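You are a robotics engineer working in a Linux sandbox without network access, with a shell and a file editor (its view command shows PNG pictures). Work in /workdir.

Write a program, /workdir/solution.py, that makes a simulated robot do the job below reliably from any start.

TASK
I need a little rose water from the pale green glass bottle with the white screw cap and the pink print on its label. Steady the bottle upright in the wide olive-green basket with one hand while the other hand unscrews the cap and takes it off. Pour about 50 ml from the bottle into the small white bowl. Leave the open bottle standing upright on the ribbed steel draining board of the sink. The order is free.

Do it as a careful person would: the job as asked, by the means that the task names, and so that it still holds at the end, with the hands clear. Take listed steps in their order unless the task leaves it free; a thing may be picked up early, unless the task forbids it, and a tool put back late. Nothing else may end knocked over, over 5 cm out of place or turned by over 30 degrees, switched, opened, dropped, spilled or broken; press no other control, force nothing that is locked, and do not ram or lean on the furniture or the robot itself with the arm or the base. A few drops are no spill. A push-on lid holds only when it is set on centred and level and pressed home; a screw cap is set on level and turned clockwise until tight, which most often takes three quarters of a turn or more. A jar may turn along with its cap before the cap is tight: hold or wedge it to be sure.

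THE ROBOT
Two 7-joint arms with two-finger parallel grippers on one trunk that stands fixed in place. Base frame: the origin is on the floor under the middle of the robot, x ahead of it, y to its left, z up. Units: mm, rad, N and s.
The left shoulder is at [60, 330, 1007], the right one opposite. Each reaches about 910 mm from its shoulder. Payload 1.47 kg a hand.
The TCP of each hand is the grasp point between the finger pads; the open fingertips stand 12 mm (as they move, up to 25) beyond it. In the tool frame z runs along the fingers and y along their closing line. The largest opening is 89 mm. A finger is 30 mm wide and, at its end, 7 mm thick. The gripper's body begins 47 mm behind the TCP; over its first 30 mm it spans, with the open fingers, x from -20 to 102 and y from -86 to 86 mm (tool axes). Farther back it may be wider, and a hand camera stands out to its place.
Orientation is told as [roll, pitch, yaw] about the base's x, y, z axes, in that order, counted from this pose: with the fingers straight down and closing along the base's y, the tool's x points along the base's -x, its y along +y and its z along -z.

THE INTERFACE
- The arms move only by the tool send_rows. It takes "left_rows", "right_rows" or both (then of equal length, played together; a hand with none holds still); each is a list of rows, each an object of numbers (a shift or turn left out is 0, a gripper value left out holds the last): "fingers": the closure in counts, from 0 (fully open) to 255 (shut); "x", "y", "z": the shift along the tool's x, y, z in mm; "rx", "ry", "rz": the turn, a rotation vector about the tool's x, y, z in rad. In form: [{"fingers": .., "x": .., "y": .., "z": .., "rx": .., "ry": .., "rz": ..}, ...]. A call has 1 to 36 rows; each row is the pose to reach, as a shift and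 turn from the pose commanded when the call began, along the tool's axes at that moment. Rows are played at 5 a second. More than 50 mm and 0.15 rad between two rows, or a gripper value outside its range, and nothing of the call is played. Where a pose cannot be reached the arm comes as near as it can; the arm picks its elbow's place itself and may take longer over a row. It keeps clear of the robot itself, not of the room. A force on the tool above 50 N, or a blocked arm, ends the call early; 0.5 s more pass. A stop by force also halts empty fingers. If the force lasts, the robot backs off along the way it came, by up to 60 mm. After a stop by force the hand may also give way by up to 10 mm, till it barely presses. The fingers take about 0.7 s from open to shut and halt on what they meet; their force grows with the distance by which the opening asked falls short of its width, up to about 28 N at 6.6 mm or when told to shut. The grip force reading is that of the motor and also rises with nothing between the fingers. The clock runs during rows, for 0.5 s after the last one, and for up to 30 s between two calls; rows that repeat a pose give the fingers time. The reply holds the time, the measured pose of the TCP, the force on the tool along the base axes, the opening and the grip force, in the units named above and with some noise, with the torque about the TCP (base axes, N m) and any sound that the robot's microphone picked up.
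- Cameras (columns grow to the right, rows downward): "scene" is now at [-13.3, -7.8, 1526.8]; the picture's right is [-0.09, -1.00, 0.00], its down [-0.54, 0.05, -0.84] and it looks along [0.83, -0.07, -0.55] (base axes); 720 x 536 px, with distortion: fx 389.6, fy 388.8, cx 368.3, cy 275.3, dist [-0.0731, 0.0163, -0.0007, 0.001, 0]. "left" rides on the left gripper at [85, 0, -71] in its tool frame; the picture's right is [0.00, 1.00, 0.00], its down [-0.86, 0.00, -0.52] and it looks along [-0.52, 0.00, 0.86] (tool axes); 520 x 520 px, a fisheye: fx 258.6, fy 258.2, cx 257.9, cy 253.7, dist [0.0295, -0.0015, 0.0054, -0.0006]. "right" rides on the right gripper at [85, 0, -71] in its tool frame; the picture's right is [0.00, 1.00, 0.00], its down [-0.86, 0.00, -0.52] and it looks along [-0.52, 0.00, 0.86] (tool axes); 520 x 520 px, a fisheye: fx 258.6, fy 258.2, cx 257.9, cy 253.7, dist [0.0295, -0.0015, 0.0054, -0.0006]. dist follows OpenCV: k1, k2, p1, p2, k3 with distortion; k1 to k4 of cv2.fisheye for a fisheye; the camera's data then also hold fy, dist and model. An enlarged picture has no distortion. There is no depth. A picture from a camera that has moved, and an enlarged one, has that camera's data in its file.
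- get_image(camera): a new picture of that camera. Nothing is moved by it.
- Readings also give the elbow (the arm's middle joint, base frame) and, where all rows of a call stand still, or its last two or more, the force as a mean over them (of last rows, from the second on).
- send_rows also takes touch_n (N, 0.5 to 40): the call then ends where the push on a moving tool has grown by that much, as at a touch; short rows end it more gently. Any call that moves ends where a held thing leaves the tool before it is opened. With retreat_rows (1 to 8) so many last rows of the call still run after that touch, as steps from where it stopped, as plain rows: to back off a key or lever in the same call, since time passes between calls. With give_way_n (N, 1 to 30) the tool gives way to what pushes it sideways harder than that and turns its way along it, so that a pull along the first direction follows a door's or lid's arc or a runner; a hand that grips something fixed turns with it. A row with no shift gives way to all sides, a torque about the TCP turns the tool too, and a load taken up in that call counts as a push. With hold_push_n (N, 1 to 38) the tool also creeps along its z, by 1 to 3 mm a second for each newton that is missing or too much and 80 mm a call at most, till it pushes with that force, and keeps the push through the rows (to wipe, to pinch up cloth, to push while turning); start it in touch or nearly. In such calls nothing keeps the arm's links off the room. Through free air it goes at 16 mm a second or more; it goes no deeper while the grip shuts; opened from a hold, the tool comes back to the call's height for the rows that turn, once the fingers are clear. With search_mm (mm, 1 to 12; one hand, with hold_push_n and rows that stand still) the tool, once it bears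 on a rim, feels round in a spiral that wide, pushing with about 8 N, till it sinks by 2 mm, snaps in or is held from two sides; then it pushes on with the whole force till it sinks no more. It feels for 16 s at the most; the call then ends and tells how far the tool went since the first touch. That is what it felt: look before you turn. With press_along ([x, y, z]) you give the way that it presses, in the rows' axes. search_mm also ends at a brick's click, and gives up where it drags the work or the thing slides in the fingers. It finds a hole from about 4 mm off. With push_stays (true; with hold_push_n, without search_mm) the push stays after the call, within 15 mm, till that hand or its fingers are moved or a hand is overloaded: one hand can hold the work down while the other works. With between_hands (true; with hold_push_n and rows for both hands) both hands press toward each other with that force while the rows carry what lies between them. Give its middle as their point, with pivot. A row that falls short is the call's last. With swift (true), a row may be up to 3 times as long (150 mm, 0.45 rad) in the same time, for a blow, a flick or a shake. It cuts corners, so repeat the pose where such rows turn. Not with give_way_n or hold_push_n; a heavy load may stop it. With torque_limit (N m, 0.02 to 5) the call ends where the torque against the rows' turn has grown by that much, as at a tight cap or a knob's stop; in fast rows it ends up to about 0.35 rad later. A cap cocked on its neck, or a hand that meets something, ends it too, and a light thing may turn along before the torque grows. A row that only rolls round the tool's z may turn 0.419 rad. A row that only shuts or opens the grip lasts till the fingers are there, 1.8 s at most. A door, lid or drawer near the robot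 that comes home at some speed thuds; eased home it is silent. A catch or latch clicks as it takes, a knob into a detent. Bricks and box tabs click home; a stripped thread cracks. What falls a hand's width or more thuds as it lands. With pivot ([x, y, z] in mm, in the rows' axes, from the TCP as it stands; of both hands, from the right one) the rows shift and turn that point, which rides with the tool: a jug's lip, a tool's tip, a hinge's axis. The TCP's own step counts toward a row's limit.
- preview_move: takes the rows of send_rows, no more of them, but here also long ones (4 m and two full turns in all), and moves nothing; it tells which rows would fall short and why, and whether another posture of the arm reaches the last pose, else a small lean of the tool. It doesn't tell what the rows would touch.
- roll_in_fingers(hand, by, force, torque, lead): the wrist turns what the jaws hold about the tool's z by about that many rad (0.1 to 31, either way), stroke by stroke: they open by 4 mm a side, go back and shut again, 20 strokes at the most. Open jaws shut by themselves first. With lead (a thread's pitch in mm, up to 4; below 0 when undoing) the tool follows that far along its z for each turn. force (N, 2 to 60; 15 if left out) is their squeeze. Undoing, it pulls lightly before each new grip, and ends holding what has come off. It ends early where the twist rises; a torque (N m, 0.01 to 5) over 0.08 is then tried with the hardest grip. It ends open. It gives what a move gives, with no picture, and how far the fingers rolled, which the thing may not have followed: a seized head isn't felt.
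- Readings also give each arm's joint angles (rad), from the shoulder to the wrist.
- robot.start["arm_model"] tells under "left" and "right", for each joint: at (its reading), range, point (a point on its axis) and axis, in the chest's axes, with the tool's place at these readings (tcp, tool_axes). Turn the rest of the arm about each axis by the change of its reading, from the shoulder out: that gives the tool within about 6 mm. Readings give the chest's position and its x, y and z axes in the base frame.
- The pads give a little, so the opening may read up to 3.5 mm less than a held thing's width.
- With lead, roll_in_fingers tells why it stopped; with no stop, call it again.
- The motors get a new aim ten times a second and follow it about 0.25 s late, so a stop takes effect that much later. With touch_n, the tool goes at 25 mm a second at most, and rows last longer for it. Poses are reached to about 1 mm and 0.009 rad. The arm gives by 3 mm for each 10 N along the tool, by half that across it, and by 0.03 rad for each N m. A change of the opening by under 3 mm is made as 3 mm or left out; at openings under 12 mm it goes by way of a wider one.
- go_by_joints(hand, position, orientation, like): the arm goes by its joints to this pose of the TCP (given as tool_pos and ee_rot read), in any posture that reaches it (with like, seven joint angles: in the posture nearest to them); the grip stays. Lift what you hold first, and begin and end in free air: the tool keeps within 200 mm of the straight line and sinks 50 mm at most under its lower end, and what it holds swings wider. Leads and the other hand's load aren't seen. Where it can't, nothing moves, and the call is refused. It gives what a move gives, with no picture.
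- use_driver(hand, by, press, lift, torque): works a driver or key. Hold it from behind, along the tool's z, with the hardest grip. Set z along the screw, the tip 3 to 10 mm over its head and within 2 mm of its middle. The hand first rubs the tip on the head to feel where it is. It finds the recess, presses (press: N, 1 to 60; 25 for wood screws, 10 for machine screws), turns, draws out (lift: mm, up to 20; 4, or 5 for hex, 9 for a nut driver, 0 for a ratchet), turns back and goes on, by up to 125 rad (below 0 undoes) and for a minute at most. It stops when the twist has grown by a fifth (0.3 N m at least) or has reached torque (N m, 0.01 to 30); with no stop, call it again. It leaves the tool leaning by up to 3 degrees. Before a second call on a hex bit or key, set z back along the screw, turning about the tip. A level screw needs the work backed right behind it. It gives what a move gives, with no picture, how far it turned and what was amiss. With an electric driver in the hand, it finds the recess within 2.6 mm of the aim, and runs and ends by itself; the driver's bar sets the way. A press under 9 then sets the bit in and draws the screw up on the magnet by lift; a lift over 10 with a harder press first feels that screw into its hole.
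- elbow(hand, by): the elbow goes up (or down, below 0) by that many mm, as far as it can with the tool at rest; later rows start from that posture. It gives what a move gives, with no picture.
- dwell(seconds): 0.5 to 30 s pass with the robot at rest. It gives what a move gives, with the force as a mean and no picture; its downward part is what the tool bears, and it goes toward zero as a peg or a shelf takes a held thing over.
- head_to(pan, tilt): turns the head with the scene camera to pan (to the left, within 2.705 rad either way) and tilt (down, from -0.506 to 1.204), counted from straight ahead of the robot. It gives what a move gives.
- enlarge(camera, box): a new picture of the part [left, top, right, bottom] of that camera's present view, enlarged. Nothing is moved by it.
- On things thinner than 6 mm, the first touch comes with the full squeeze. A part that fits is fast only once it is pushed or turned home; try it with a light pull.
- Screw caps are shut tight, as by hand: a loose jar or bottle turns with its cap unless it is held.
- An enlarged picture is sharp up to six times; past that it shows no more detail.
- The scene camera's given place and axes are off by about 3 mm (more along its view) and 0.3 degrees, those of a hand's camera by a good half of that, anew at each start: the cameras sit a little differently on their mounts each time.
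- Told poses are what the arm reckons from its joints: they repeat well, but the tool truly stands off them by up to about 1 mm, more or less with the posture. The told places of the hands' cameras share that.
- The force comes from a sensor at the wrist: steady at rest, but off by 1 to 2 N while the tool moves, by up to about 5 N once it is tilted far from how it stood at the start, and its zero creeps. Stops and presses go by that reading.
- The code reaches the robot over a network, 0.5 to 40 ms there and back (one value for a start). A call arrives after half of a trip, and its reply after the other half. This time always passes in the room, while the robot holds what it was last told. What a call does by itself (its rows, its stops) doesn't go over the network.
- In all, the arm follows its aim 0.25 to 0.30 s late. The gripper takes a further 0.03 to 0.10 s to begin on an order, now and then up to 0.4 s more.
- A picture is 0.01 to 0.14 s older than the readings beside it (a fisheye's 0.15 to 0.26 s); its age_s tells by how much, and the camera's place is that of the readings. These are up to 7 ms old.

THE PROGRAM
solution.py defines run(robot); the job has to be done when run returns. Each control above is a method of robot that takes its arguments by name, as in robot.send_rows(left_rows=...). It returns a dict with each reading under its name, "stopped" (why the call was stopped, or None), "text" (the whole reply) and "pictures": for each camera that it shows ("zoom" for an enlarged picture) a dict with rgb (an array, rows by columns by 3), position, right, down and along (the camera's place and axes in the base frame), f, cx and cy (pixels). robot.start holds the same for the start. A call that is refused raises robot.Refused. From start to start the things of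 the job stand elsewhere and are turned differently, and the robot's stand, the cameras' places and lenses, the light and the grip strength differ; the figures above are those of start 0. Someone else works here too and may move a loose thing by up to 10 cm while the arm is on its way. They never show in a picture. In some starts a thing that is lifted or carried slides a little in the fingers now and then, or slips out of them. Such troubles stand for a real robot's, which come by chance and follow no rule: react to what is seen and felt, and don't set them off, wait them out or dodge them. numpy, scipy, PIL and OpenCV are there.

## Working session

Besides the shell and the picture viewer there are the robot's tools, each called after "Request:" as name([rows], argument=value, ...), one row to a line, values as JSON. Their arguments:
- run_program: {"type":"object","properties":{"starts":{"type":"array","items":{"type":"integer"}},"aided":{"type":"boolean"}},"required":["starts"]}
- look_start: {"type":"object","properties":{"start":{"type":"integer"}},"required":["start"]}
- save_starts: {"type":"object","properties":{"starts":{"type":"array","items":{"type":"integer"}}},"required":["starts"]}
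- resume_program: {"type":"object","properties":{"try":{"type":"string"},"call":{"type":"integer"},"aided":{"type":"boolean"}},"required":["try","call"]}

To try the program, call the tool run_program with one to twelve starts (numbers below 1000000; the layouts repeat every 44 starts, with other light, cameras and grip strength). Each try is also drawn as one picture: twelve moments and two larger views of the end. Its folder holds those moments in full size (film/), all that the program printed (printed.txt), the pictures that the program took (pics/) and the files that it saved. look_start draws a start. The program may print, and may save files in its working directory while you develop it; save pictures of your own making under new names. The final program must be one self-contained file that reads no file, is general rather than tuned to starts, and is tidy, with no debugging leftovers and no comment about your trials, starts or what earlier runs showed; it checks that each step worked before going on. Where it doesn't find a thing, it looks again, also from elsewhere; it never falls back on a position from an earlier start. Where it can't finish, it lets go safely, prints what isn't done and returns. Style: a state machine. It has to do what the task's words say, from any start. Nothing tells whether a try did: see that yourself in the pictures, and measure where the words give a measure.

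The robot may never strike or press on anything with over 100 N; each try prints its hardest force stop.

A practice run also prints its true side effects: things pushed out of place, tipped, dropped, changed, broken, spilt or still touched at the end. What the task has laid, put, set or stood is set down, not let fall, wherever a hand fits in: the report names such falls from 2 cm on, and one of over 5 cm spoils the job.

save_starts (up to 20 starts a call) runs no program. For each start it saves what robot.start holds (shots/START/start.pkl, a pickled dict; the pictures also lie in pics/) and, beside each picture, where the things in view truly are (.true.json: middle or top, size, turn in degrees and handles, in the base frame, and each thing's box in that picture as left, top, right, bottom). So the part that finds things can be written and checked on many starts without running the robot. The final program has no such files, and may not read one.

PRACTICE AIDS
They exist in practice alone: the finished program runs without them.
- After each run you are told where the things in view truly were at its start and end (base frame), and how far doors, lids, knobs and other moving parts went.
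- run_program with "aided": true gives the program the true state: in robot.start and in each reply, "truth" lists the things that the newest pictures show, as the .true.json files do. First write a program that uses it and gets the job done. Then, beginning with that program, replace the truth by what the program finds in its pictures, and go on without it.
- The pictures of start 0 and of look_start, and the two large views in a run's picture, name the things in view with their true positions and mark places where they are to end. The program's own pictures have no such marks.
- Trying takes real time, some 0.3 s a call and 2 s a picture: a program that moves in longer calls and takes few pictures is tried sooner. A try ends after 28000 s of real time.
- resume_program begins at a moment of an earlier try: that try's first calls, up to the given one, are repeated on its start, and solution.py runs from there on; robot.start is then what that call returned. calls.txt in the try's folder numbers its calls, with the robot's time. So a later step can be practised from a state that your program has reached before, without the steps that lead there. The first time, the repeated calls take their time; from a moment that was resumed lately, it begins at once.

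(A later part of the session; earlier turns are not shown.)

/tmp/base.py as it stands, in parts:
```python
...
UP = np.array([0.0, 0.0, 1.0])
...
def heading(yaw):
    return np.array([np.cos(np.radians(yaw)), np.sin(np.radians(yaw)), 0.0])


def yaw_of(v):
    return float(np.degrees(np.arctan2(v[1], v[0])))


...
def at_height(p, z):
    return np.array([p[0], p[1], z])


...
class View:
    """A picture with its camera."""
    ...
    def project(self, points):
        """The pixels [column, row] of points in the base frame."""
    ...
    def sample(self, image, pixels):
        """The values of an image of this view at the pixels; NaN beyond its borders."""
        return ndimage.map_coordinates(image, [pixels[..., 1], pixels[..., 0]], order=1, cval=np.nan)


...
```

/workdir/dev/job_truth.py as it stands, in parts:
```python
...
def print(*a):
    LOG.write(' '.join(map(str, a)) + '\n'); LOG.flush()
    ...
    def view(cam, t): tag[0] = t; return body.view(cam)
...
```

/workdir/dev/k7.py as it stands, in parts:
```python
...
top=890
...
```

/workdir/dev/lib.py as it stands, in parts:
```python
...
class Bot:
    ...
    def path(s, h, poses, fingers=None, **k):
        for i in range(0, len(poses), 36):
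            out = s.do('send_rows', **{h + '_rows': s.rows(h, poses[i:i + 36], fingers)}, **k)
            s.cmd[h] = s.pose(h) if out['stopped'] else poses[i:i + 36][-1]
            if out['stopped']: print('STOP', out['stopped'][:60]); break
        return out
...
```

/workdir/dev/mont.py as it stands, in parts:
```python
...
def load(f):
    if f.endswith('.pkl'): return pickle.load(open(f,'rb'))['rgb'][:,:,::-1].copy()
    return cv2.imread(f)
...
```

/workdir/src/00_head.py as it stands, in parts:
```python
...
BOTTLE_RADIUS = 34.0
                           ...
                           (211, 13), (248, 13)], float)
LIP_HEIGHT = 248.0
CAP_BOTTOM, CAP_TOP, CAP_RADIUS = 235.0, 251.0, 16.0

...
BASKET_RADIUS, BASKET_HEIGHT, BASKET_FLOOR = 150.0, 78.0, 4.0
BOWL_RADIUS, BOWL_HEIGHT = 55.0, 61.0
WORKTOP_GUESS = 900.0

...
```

View /tmp/a.png

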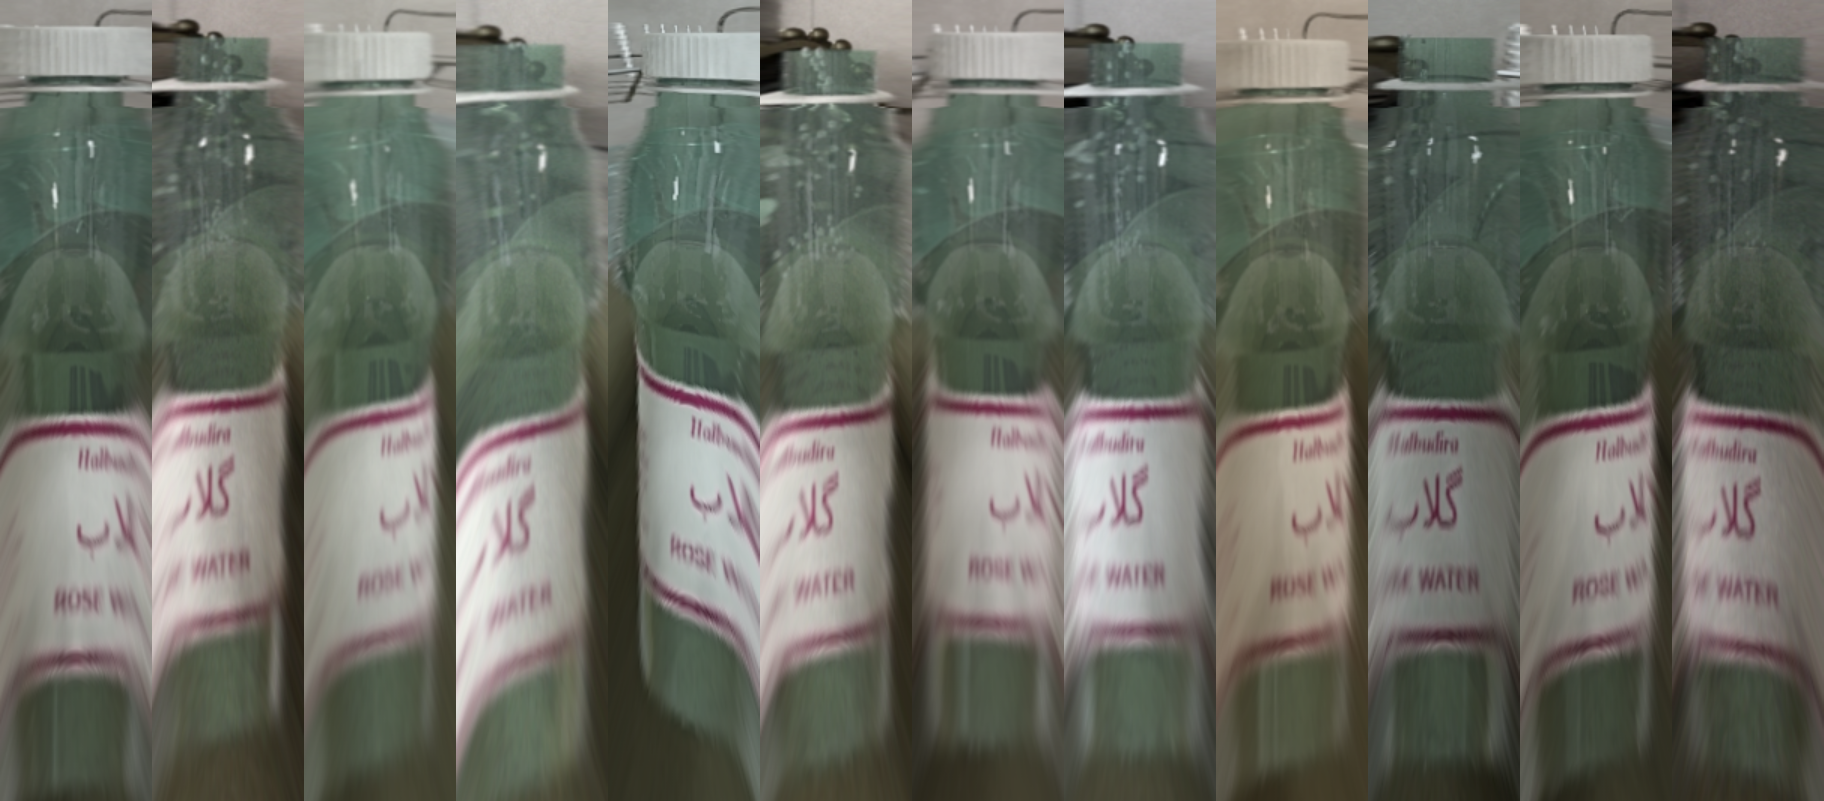

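```bash
cd /workdir; cat src/00_head.py src/10_view.py src/30_hand.py > /tmp/base.py; cat > dev/u1.py <<'E'
import sys,pickle,glob; sys.path.insert(0,'/tmp'); sys.path.insert(0,'dev')
from base import *
def ld(f): return pickle.load(open(f,'rb'))
ims=[];res=[]
for f in sorted(glob.glob('runs/01[489]*/a0_scene_z2.pkl')):
    d=ld(f); v=View(d); c=np.array(d['allt']['bottle of rose water']['centre'])-124*UP
    az=yaw_of(v.position-c)+np.arange(-75,76,2.); hs=np.arange(262,-5,-0.5)
    r=np.interp(hs,[0,140,160,185,211,226,227,262],[34,34,31,22,13,13,16,16])
    P=c+hs[:,None,None]*UP+r[:,None,None]*np.array([heading(a) for a in az])[None]
    px=v.project(P); im=np.nan_to_num(np.dstack([v.sample(v.rgb[...,k],px) for k in range(3)]))
    ims.append(cv2.resize(im[...,::-1].astype(np.uint8),None,fx=1.5,fy=1.5)); p=np.mean(im[:,30:45],1); m=ndimage.gaussian_filter1d(np.log((p[:,0]+p[:,2])/2/p[:,1]),2)
    L=ndimage.gaussian_filter1d(p[:,0],1.5,order=1)
    pk=lambda a,lo,hi:hs[np.argmax(np.where((hs>lo)&(hs<hi),a,-9))]
    res.append([pk(m,35,60),pk(m,116,135),pk(-L,35,56),pk(L,120,140),pk(-L,220,240)])
cv2.imwrite('/tmp/a.png',np.hstack(ims)); res=np.array(res); print(res.mean(0),res.std(0),(res[:,1]-res[:,0]).mean(),(res[:,1]-res[:,0]).std())
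E
python3 dev/u1.py
```

```text
[ 48.0625  121.625    43.5     126.15625 229.59375] [3.54381063 3.30955057 3.64862988 3.2868999  3.65384536] 73.5625 0.46351240544347894
```

View /tmp/a.png

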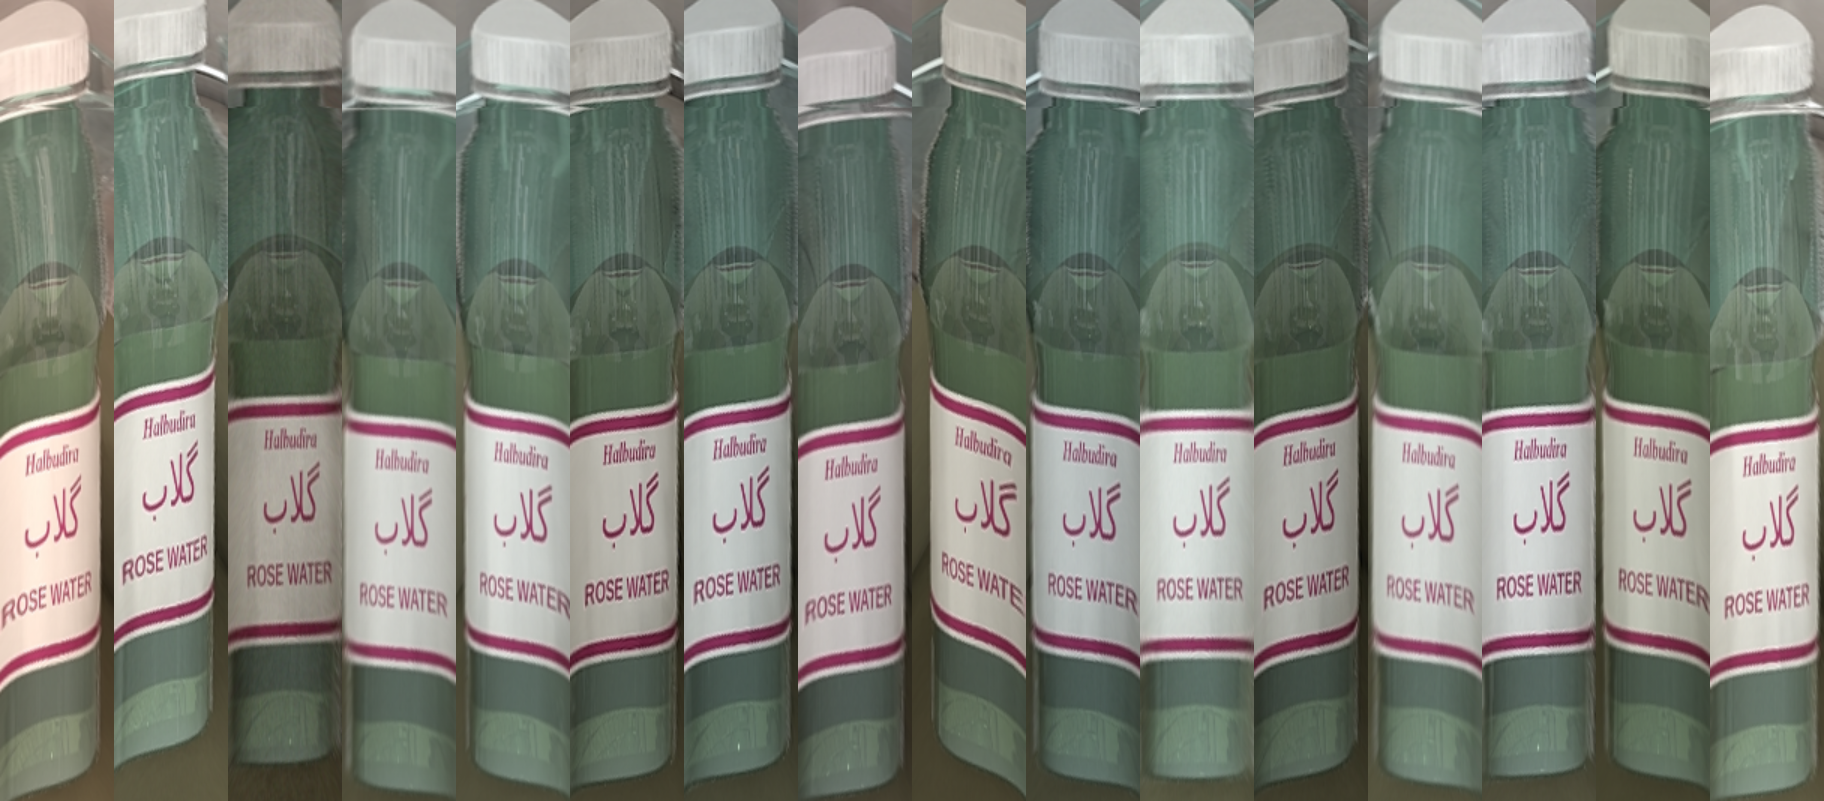

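```bash
cd /workdir; cat > dev/u2.py <<'E'
import sys,pickle,glob; sys.path.insert(0,'/tmp'); sys.path.insert(0,'dev')
from base import *
def ld(f): return pickle.load(open(f,'rb'))
rows=[]
for s in (2,3,5,9,13,12):
  ims=[]
  for pat in ('a0_scene_z3','e84_right_z*','q0_right_z*'):
    d=ld(glob.glob('runs/019_start%d/%s.pkl'%(s,pat))[0]); v=View(d); b=d['allt']['white bowl']; c=at_height(b['centre'],951); y=b['yaw']
    g=np.arange(-65,65,0.4); P=c+g[None,:,None]*heading(y)-g[:,None,None]*heading(y+90)
    px=v.project(P); im=np.nan_to_num(np.dstack([v.sample(v.rgb[...,k],px) for k in range(3)]))[...,::-1].astype(np.uint8).copy()
    cv2.ellipse(im,(162,162),(int(55/.4),int(47.5/.4)),0,0,360,(0,0,255),1); ims.append(im)
  rows.append(np.vstack(ims))
cv2.imwrite('/tmp/a.png',np.hstack(rows))
E
python3 dev/u2.py
```

```text
(no output)
```

View /tmp/a.png

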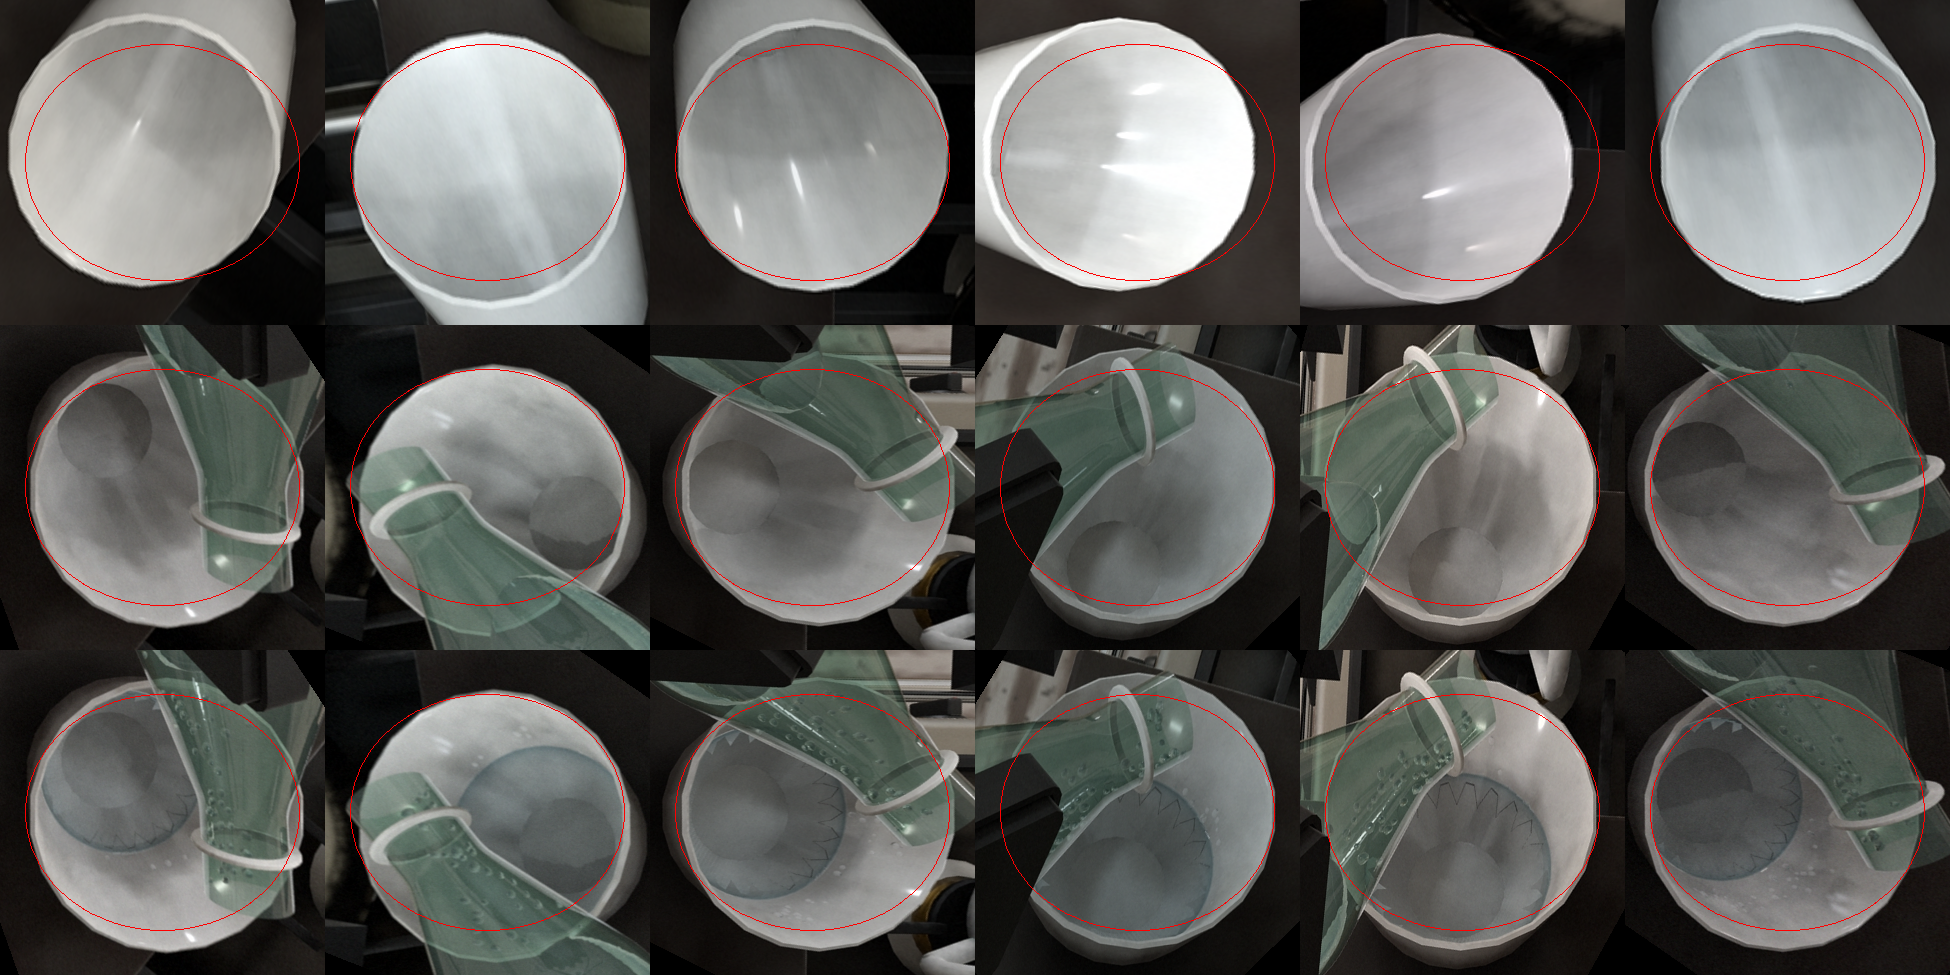

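```bash
cd /workdir; cat > src/10_view.py <<'E'


# ---------------------------------------------------------------------------------------------
# Seeing: models of the things are laid over the pictures and moved until they fit
# ---------------------------------------------------------------------------------------------

class View:
    """A picture with its camera, split into layers that do not depend on the exposure."""

    def __init__(self, picture):
        red, green, blue = np.moveaxis(np.log(np.asarray(picture["rgb"], np.float32) + 12), -1, 0)
        self.layers = {"bright": (red + green + blue) / 3, "pink": red - green, "blue": blue - red,
                       "green": green - (red + blue) / 2, "olive": green - blue}
        self.smoothed = {}
        self.shape = red.shape
        self.position = np.array(picture["position"], float)
        self.axes = Rotation.from_matrix([picture["right"], picture["down"], picture["along"]]).as_matrix()
        self.f = picture["f"]
        self.focal = np.array([self.f, picture.get("fy", self.f)], np.float32)
        self.centre = np.array([picture["cx"], picture["cy"]], np.float32)
        self.dist = [float(k) for k in picture.get("dist", [0] * 5)]
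        self.fisheye = picture.get("model") == "fisheye"

    def project(self, points):
        """The pixels [column, row] of points in the base frame."""
        x, y, z = np.moveaxis(((points - self.position) @ self.axes.T).astype(np.float32), -1, 0)
        if self.fisheye:
            k1, k2, k3, k4 = self.dist
            r = np.hypot(x, y) + 1e-6
            angle = np.arctan2(r, z)
            a2 = angle * angle
            scale = angle * (1 + a2 * (k1 + a2 * (k2 + a2 * (k3 + a2 * k4)))) / r
            u, v = x * scale, y * scale
        else:
            k1, k2, p1, p2, k3 = self.dist
            x, y = x / np.maximum(z, 1), y / np.maximum(z, 1)
            r2 = np.minimum(x * x + y * y, 4)
            scale = 1 + r2 * (k1 + r2 * (k2 + r2 * k3))
            u = x * scale + 2 * p1 * x * y + p2 * (r2 + 2 * x * x)
            v = y * scale + p1 * (r2 + 2 * y * y) + 2 * p2 * x * y
        return np.stack([u, v], -1) * self.focal + self.centre

    def read(self, points, blur, *layers):
        """The layers' values at the points, smoothed over blur mm; NaN outside the picture."""
        distance = np.linalg.norm(points.reshape(-1, 3)[::97].mean(0) - self.position)
        sigma = max(0.5, round(2 * blur * self.f / distance) / 2)
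        pixels = self.project(points).reshape(len(points), -1, 2).astype(np.float32)
        values = []
        for layer in layers:
            if (layer, sigma) not in self.smoothed:
                self.smoothed[layer, sigma] = cv2.GaussianBlur(self.layers[layer], (0, 0), sigma)
            found = cv2.remap(self.smoothed[layer, sigma], pixels, None, cv2.INTER_LINEAR, borderValue=np.nan)
            values.append(found.reshape(points.shape[:-1]))
        return values if len(layers) > 1 else values[0]

    def rings(self, feet, axes, circles, angles):
        """Points [thing, circle, angle] on the circles (height, radius) of round things. Angle 0
        faces the camera."""
        axes = np.broadcast_to(axes, feet.shape)
        across = np.cross(axes, self.position - feet)
        across /= np.linalg.norm(across, axis=1, keepdims=True)
        facing, angles = np.cross(across, axes), np.radians(angles)[:, None]
        outward = np.cos(angles) * facing[:, None] + np.sin(angles) * across[:, None]
        heights, radii = np.transpose(circles)[:, :, None, None]
        return feet[:, None, None] + heights * axes[:, None, None] + radii * outward[:, None]


def agreement(contrast, full):
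    """The share of the last axis that shows a contrast, each point counting 1 at the most."""
    return np.nan_to_num(np.clip(contrast / full, -0.3, 1)).mean(-1)


def search(match, centre, reach, step):
    """The place within reach (x, y) of a centre that matches best, and its match."""
    best, reach = np.array(centre, float), np.broadcast_to(reach, 2)
    while True:
        x, y = (np.arange(-int(r / step), int(r / step) + 1) * step for r in reach)
        places = best + np.stack(np.meshgrid(x, y, [0.0]), -1).reshape(-1, 3)
        matches = np.concatenate([match(places[i:i + 2000], max(0.5, 0.4 * step))
                                  for i in range(0, len(places), 2000)])
        best = places[np.argmax(matches)]
        if step < 0.6:
            return best, float(matches.max())
        reach, step = (1.5 * step, 1.5 * step), step / 3


def bottle_match(view, feet, axes, blur):
    """Two pink stripes bound the white label, with dark glass beyond them; a white collar on top."""
    low, high = STRIPES
    circles = [(h, BOTTLE_RADIUS) for h in (low, high, low + 7, high - 7, low - 10, high + 10)]
    circles += [(COLLAR_HEIGHT, 15.5), (COLLAR_HEIGHT - 9, 13)]
    pink, bright = view.read(view.rings(feet, axes, circles, np.linspace(-72, 72, 15)), blur, "pink", "bright")
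    stripes = agreement(pink[:, :2] - np.maximum(pink[:, 2:4], pink[:, 4:6]), 0.5).mean(1)
    label = agreement(bright[:, 2:4] - bright[:, 4:6], 0.5).mean(1)
    return 0.65 * stripes + 0.2 * label + 0.15 * agreement(bright[:, 6] - bright[:, 7], 0.6)


def bowl_match(view, feet, blur):
    """A bright rim with the dark worktop behind it, beside it and in front of the bowl's foot."""
    gap = 1 + 1.5 * blur
    rim = [(BOWL_HEIGHT, BOWL_RADIUS - gap), (BOWL_HEIGHT, BOWL_RADIUS + gap)]
    edge = view.read(view.rings(feet, UP, rim, np.linspace(75, 285, 29)), blur, "bright")
    inside = view.read(view.rings(feet, UP, [(BOWL_HEIGHT, 20), (BOWL_HEIGHT, 42)], np.arange(0, 360, 40)), blur, "bright")
    front = view.read(view.rings(feet, UP, [(BOWL_HEIGHT, 42), (0, 66)], np.linspace(-90, 90, 9)), blur, "bright")
    spotted = np.nan_to_num(np.minimum(np.abs(inside[:, 0] - inside[:, 1]), 0.5), nan=0.5).mean(1)
    return 0.75 * agreement(edge[:, 0] - edge[:, 1], 1.3) + 0.25 * agreement(front[:, 0] - front[:, 1], 1.0) - 0.5 * spotted
E
python3 - <<'E'
s=open('/workdir/src/00_head.py').read()
s=s.replace("LIP_HEIGHT = 248.0\n","STRIPES, COLLAR_HEIGHT, LIP_HEIGHT = (48.5, 122.0), 232.0, 248.0\n").replace("BOWL_RADIUS, BOWL_HEIGHT = 55.0, 61.0\nWORKTOP_GUESS = 900.0","BOWL_RADIUS, BOWL_HEIGHT = 54.5, 61.0\nWORKTOP = 890.0")
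open('/workdir/src/00_head.py','w').write(s)
E
cat > dev/v.py <<'E'
import sys,pickle,glob,time; sys.path.insert(0,'/workdir/dev')
exec(open('/workdir/src/00_head.py').read()+open('/workdir/src/10_view.py').read())
np.set_printoptions(precision=2,suppress=True,linewidth=200)
def ld(f): return pickle.load(open(f,'rb'))
RUNS=sorted(glob.glob('/workdir/runs/01[489]_*'))
def tfoot(d): return np.array(d['allt']['bottle of rose water']['centre'])-124*UP
def tbowl(d): return at_height(d['allt']['white bowl']['centre'],890)
def draw(d,v,sets,scale=1):
    im=cv2.resize(d['rgb'][...,::-1].copy(),None,fx=scale,fy=scale,interpolation=cv2.INTER_CUBIC)
    for pts,col in sets:
        for p in v.project(np.reshape(pts,(-1,3))):
            if np.isfinite(p).all(): cv2.circle(im,(int(round((p[0]+.5)*scale-.5)),int(round((p[1]+.5)*scale-.5))),1,col,-1)
    return im
E
cat > dev/t1.py <<'E'
from v import *
for tag,reach,step in (('a0_scene',(330,450),5),('a0_right',(330,450),5),('a0_scene_z2',30,4),('b150_left',120,5),('b75_left',120,4),('g150_right',120,5),('g75_right',120,4),('f1_left',120,5),('h1_right',120,5),('c0_right',50,4),('i0_scene',120,5)):
    out=[];t0=time.time()
    for r in RUNS:
        if not glob.glob(r+'/'+tag+'.pkl'): continue
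        d=ld(r+'/'+tag+'.pkl'); v=View(d); c=tfoot(d); c0=np.array([780,0,894.]) if reach==(330,450) else c+[21,-13,0]
        p,m=search(lambda P,b:bottle_match(v,P,UP,b),c0,reach,step); out.append([*(p-c)[:2],m])
    out=np.array(out); print('bottle',tag,len(out),'mean',out.mean(0),'sd',out.std(0),'max',np.abs(out).max(0)[:2],'minscore',out[:,2].min().round(2),'t',round((time.time()-t0)/len(out),2))
for tag,reach,step in (('a0_scene',(330,550),7),('a0_scene_z3',30,4),('c0_right',120,6),('c3_right',120,6),('e60_right',120,6),('e60_right_z*',20,3),('e84_right_z*',20,3),('q0_right_z*',20,3),('a0_left',(330,550),7),('b150_left',120,6)):
    out=[];t0=time.time()
    for r in RUNS:
        f=glob.glob(r+'/'+tag+'.pkl')
        if not f: continue
        d=ld(f[0]); v=View(d); c=tbowl(d); c0=np.array([780,0,890.]) if reach==(330,550) else c+[11,-13,0]
        p,m=search(lambda P,b:bowl_match(v,P,b),c0,reach,step); out.append([*(p-c)[:2],m])
    out=np.array(out); print('bowl',tag,len(out),'mean',out.mean(0),'sd',out.std(0),'max',np.abs(out).max(0)[:2],'minscore',out[:,2].min().round(2),'t',round((time.time()-t0)/len(out),2))
E
cd dev; python3 t1.py
```

```text
bottle a0_scene 16 mean [1.01 1.42 0.42] sd [4.82 3.14 0.04] max [15.    7.22] minscore 0.37 t 0.22
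bottle a0_right 16 mean [0.83 1.7  0.52] sd [2.84 3.01 0.09] max [6.11 7.22] minscore 0.32 t 0.25
bottle a0_scene_z2 16 mean [-1.78  0.39  0.93] sd [4.75 3.29 0.02] max [12.56  7.22] minscore 0.89 t 0.01
bottle b150_left 16 mean [2.35 0.26 0.52] sd [1.58 2.71 0.06] max [4.33 6.33] minscore 0.43 t 0.04
bottle b75_left 16 mean [1.28 0.31 0.46] sd [1.61 2.43 0.05] max [4.11 6.33] minscore 0.35 t 0.05
bottle g150_right 16 mean [0.65 1.31 0.57] sd [2.08 1.84 0.06] max [3.44 4.22] minscore 0.48 t 0.04
bottle g75_right 16 mean [0.03 1.03 0.51] sd [1.73 1.7  0.07] max [3.89 4.33] minscore 0.39 t 0.05
bottle f1_left 16 mean [ 2.53 -0.15  0.47] sd [1.96 2.44 0.05] max [5.44 5.22] minscore 0.41 t 0.04
bottle h1_right 13 mean [0.79 1.4  0.4 ] sd [1.76 1.59 0.03] max [3.78 4.78] minscore 0.36 t 0.04
bottle c0_right 16 mean [ 31.   -18.86   0.08] sd [34.54 37.7   0.01] max [64.11 53.89] minscore 0.06 t 0.02
bottle i0_scene 13 mean [1.47 0.46 0.45] sd [4.77 3.51 0.07] max [13.78  6.89] minscore 0.35 t 0.04
bowl a0_scene 16 mean [1.94 1.94 0.64] sd [5.79 3.7  0.09] max [20.56  8.33] minscore 0.49 t 0.13
bowl a0_scene_z3 16 mean [-2.86 -0.31  0.96] sd [5.77 3.96 0.02] max [15.    9.44] minscore 0.93 t 0.01
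bowl c0_right 16 mean [1.81 4.03 0.56] sd [3.41 3.33 0.12] max [ 7.22 10.78] minscore 0.3 t 0.02
bowl c3_right 16 mean [ -0.92 -11.67   0.54] sd [ 5.14 43.72  0.15] max [ 14.11 127.  ] minscore 0.25 t 0.02
bowl e60_right 16 mean [0.26 2.51 0.55] sd [2.77 3.55 0.12] max [5.89 7.44] minscore 0.33 t 0.02
bowl e60_right_z* 16 mean [-1.19 -0.58  0.65] sd [2.92 3.57 0.13] max [7.67 8.  ] minscore 0.44 t 0.01
bowl e84_right_z* 12 mean [-0.72 -0.78  0.58] sd [1.81 2.6  0.08] max [5. 6.] minscore 0.47 t 0.01
bowl q0_right_z* 16 mean [-0.9  -0.15  0.56] sd [2.   2.88 0.07] max [5.67 5.33] minscore 0.45 t 0.01
bowl a0_left 16 mean [-31.62  97.78   0.58] sd [ 85.67 131.95   0.12] max [210.74 286.07] minscore 0.36 t 0.11
bowl b150_left 16 mean [  0.28 -15.74   0.59] sd [23.62 31.98  0.21] max [78.33 91.67] minscore 0.28 t 0.02
```

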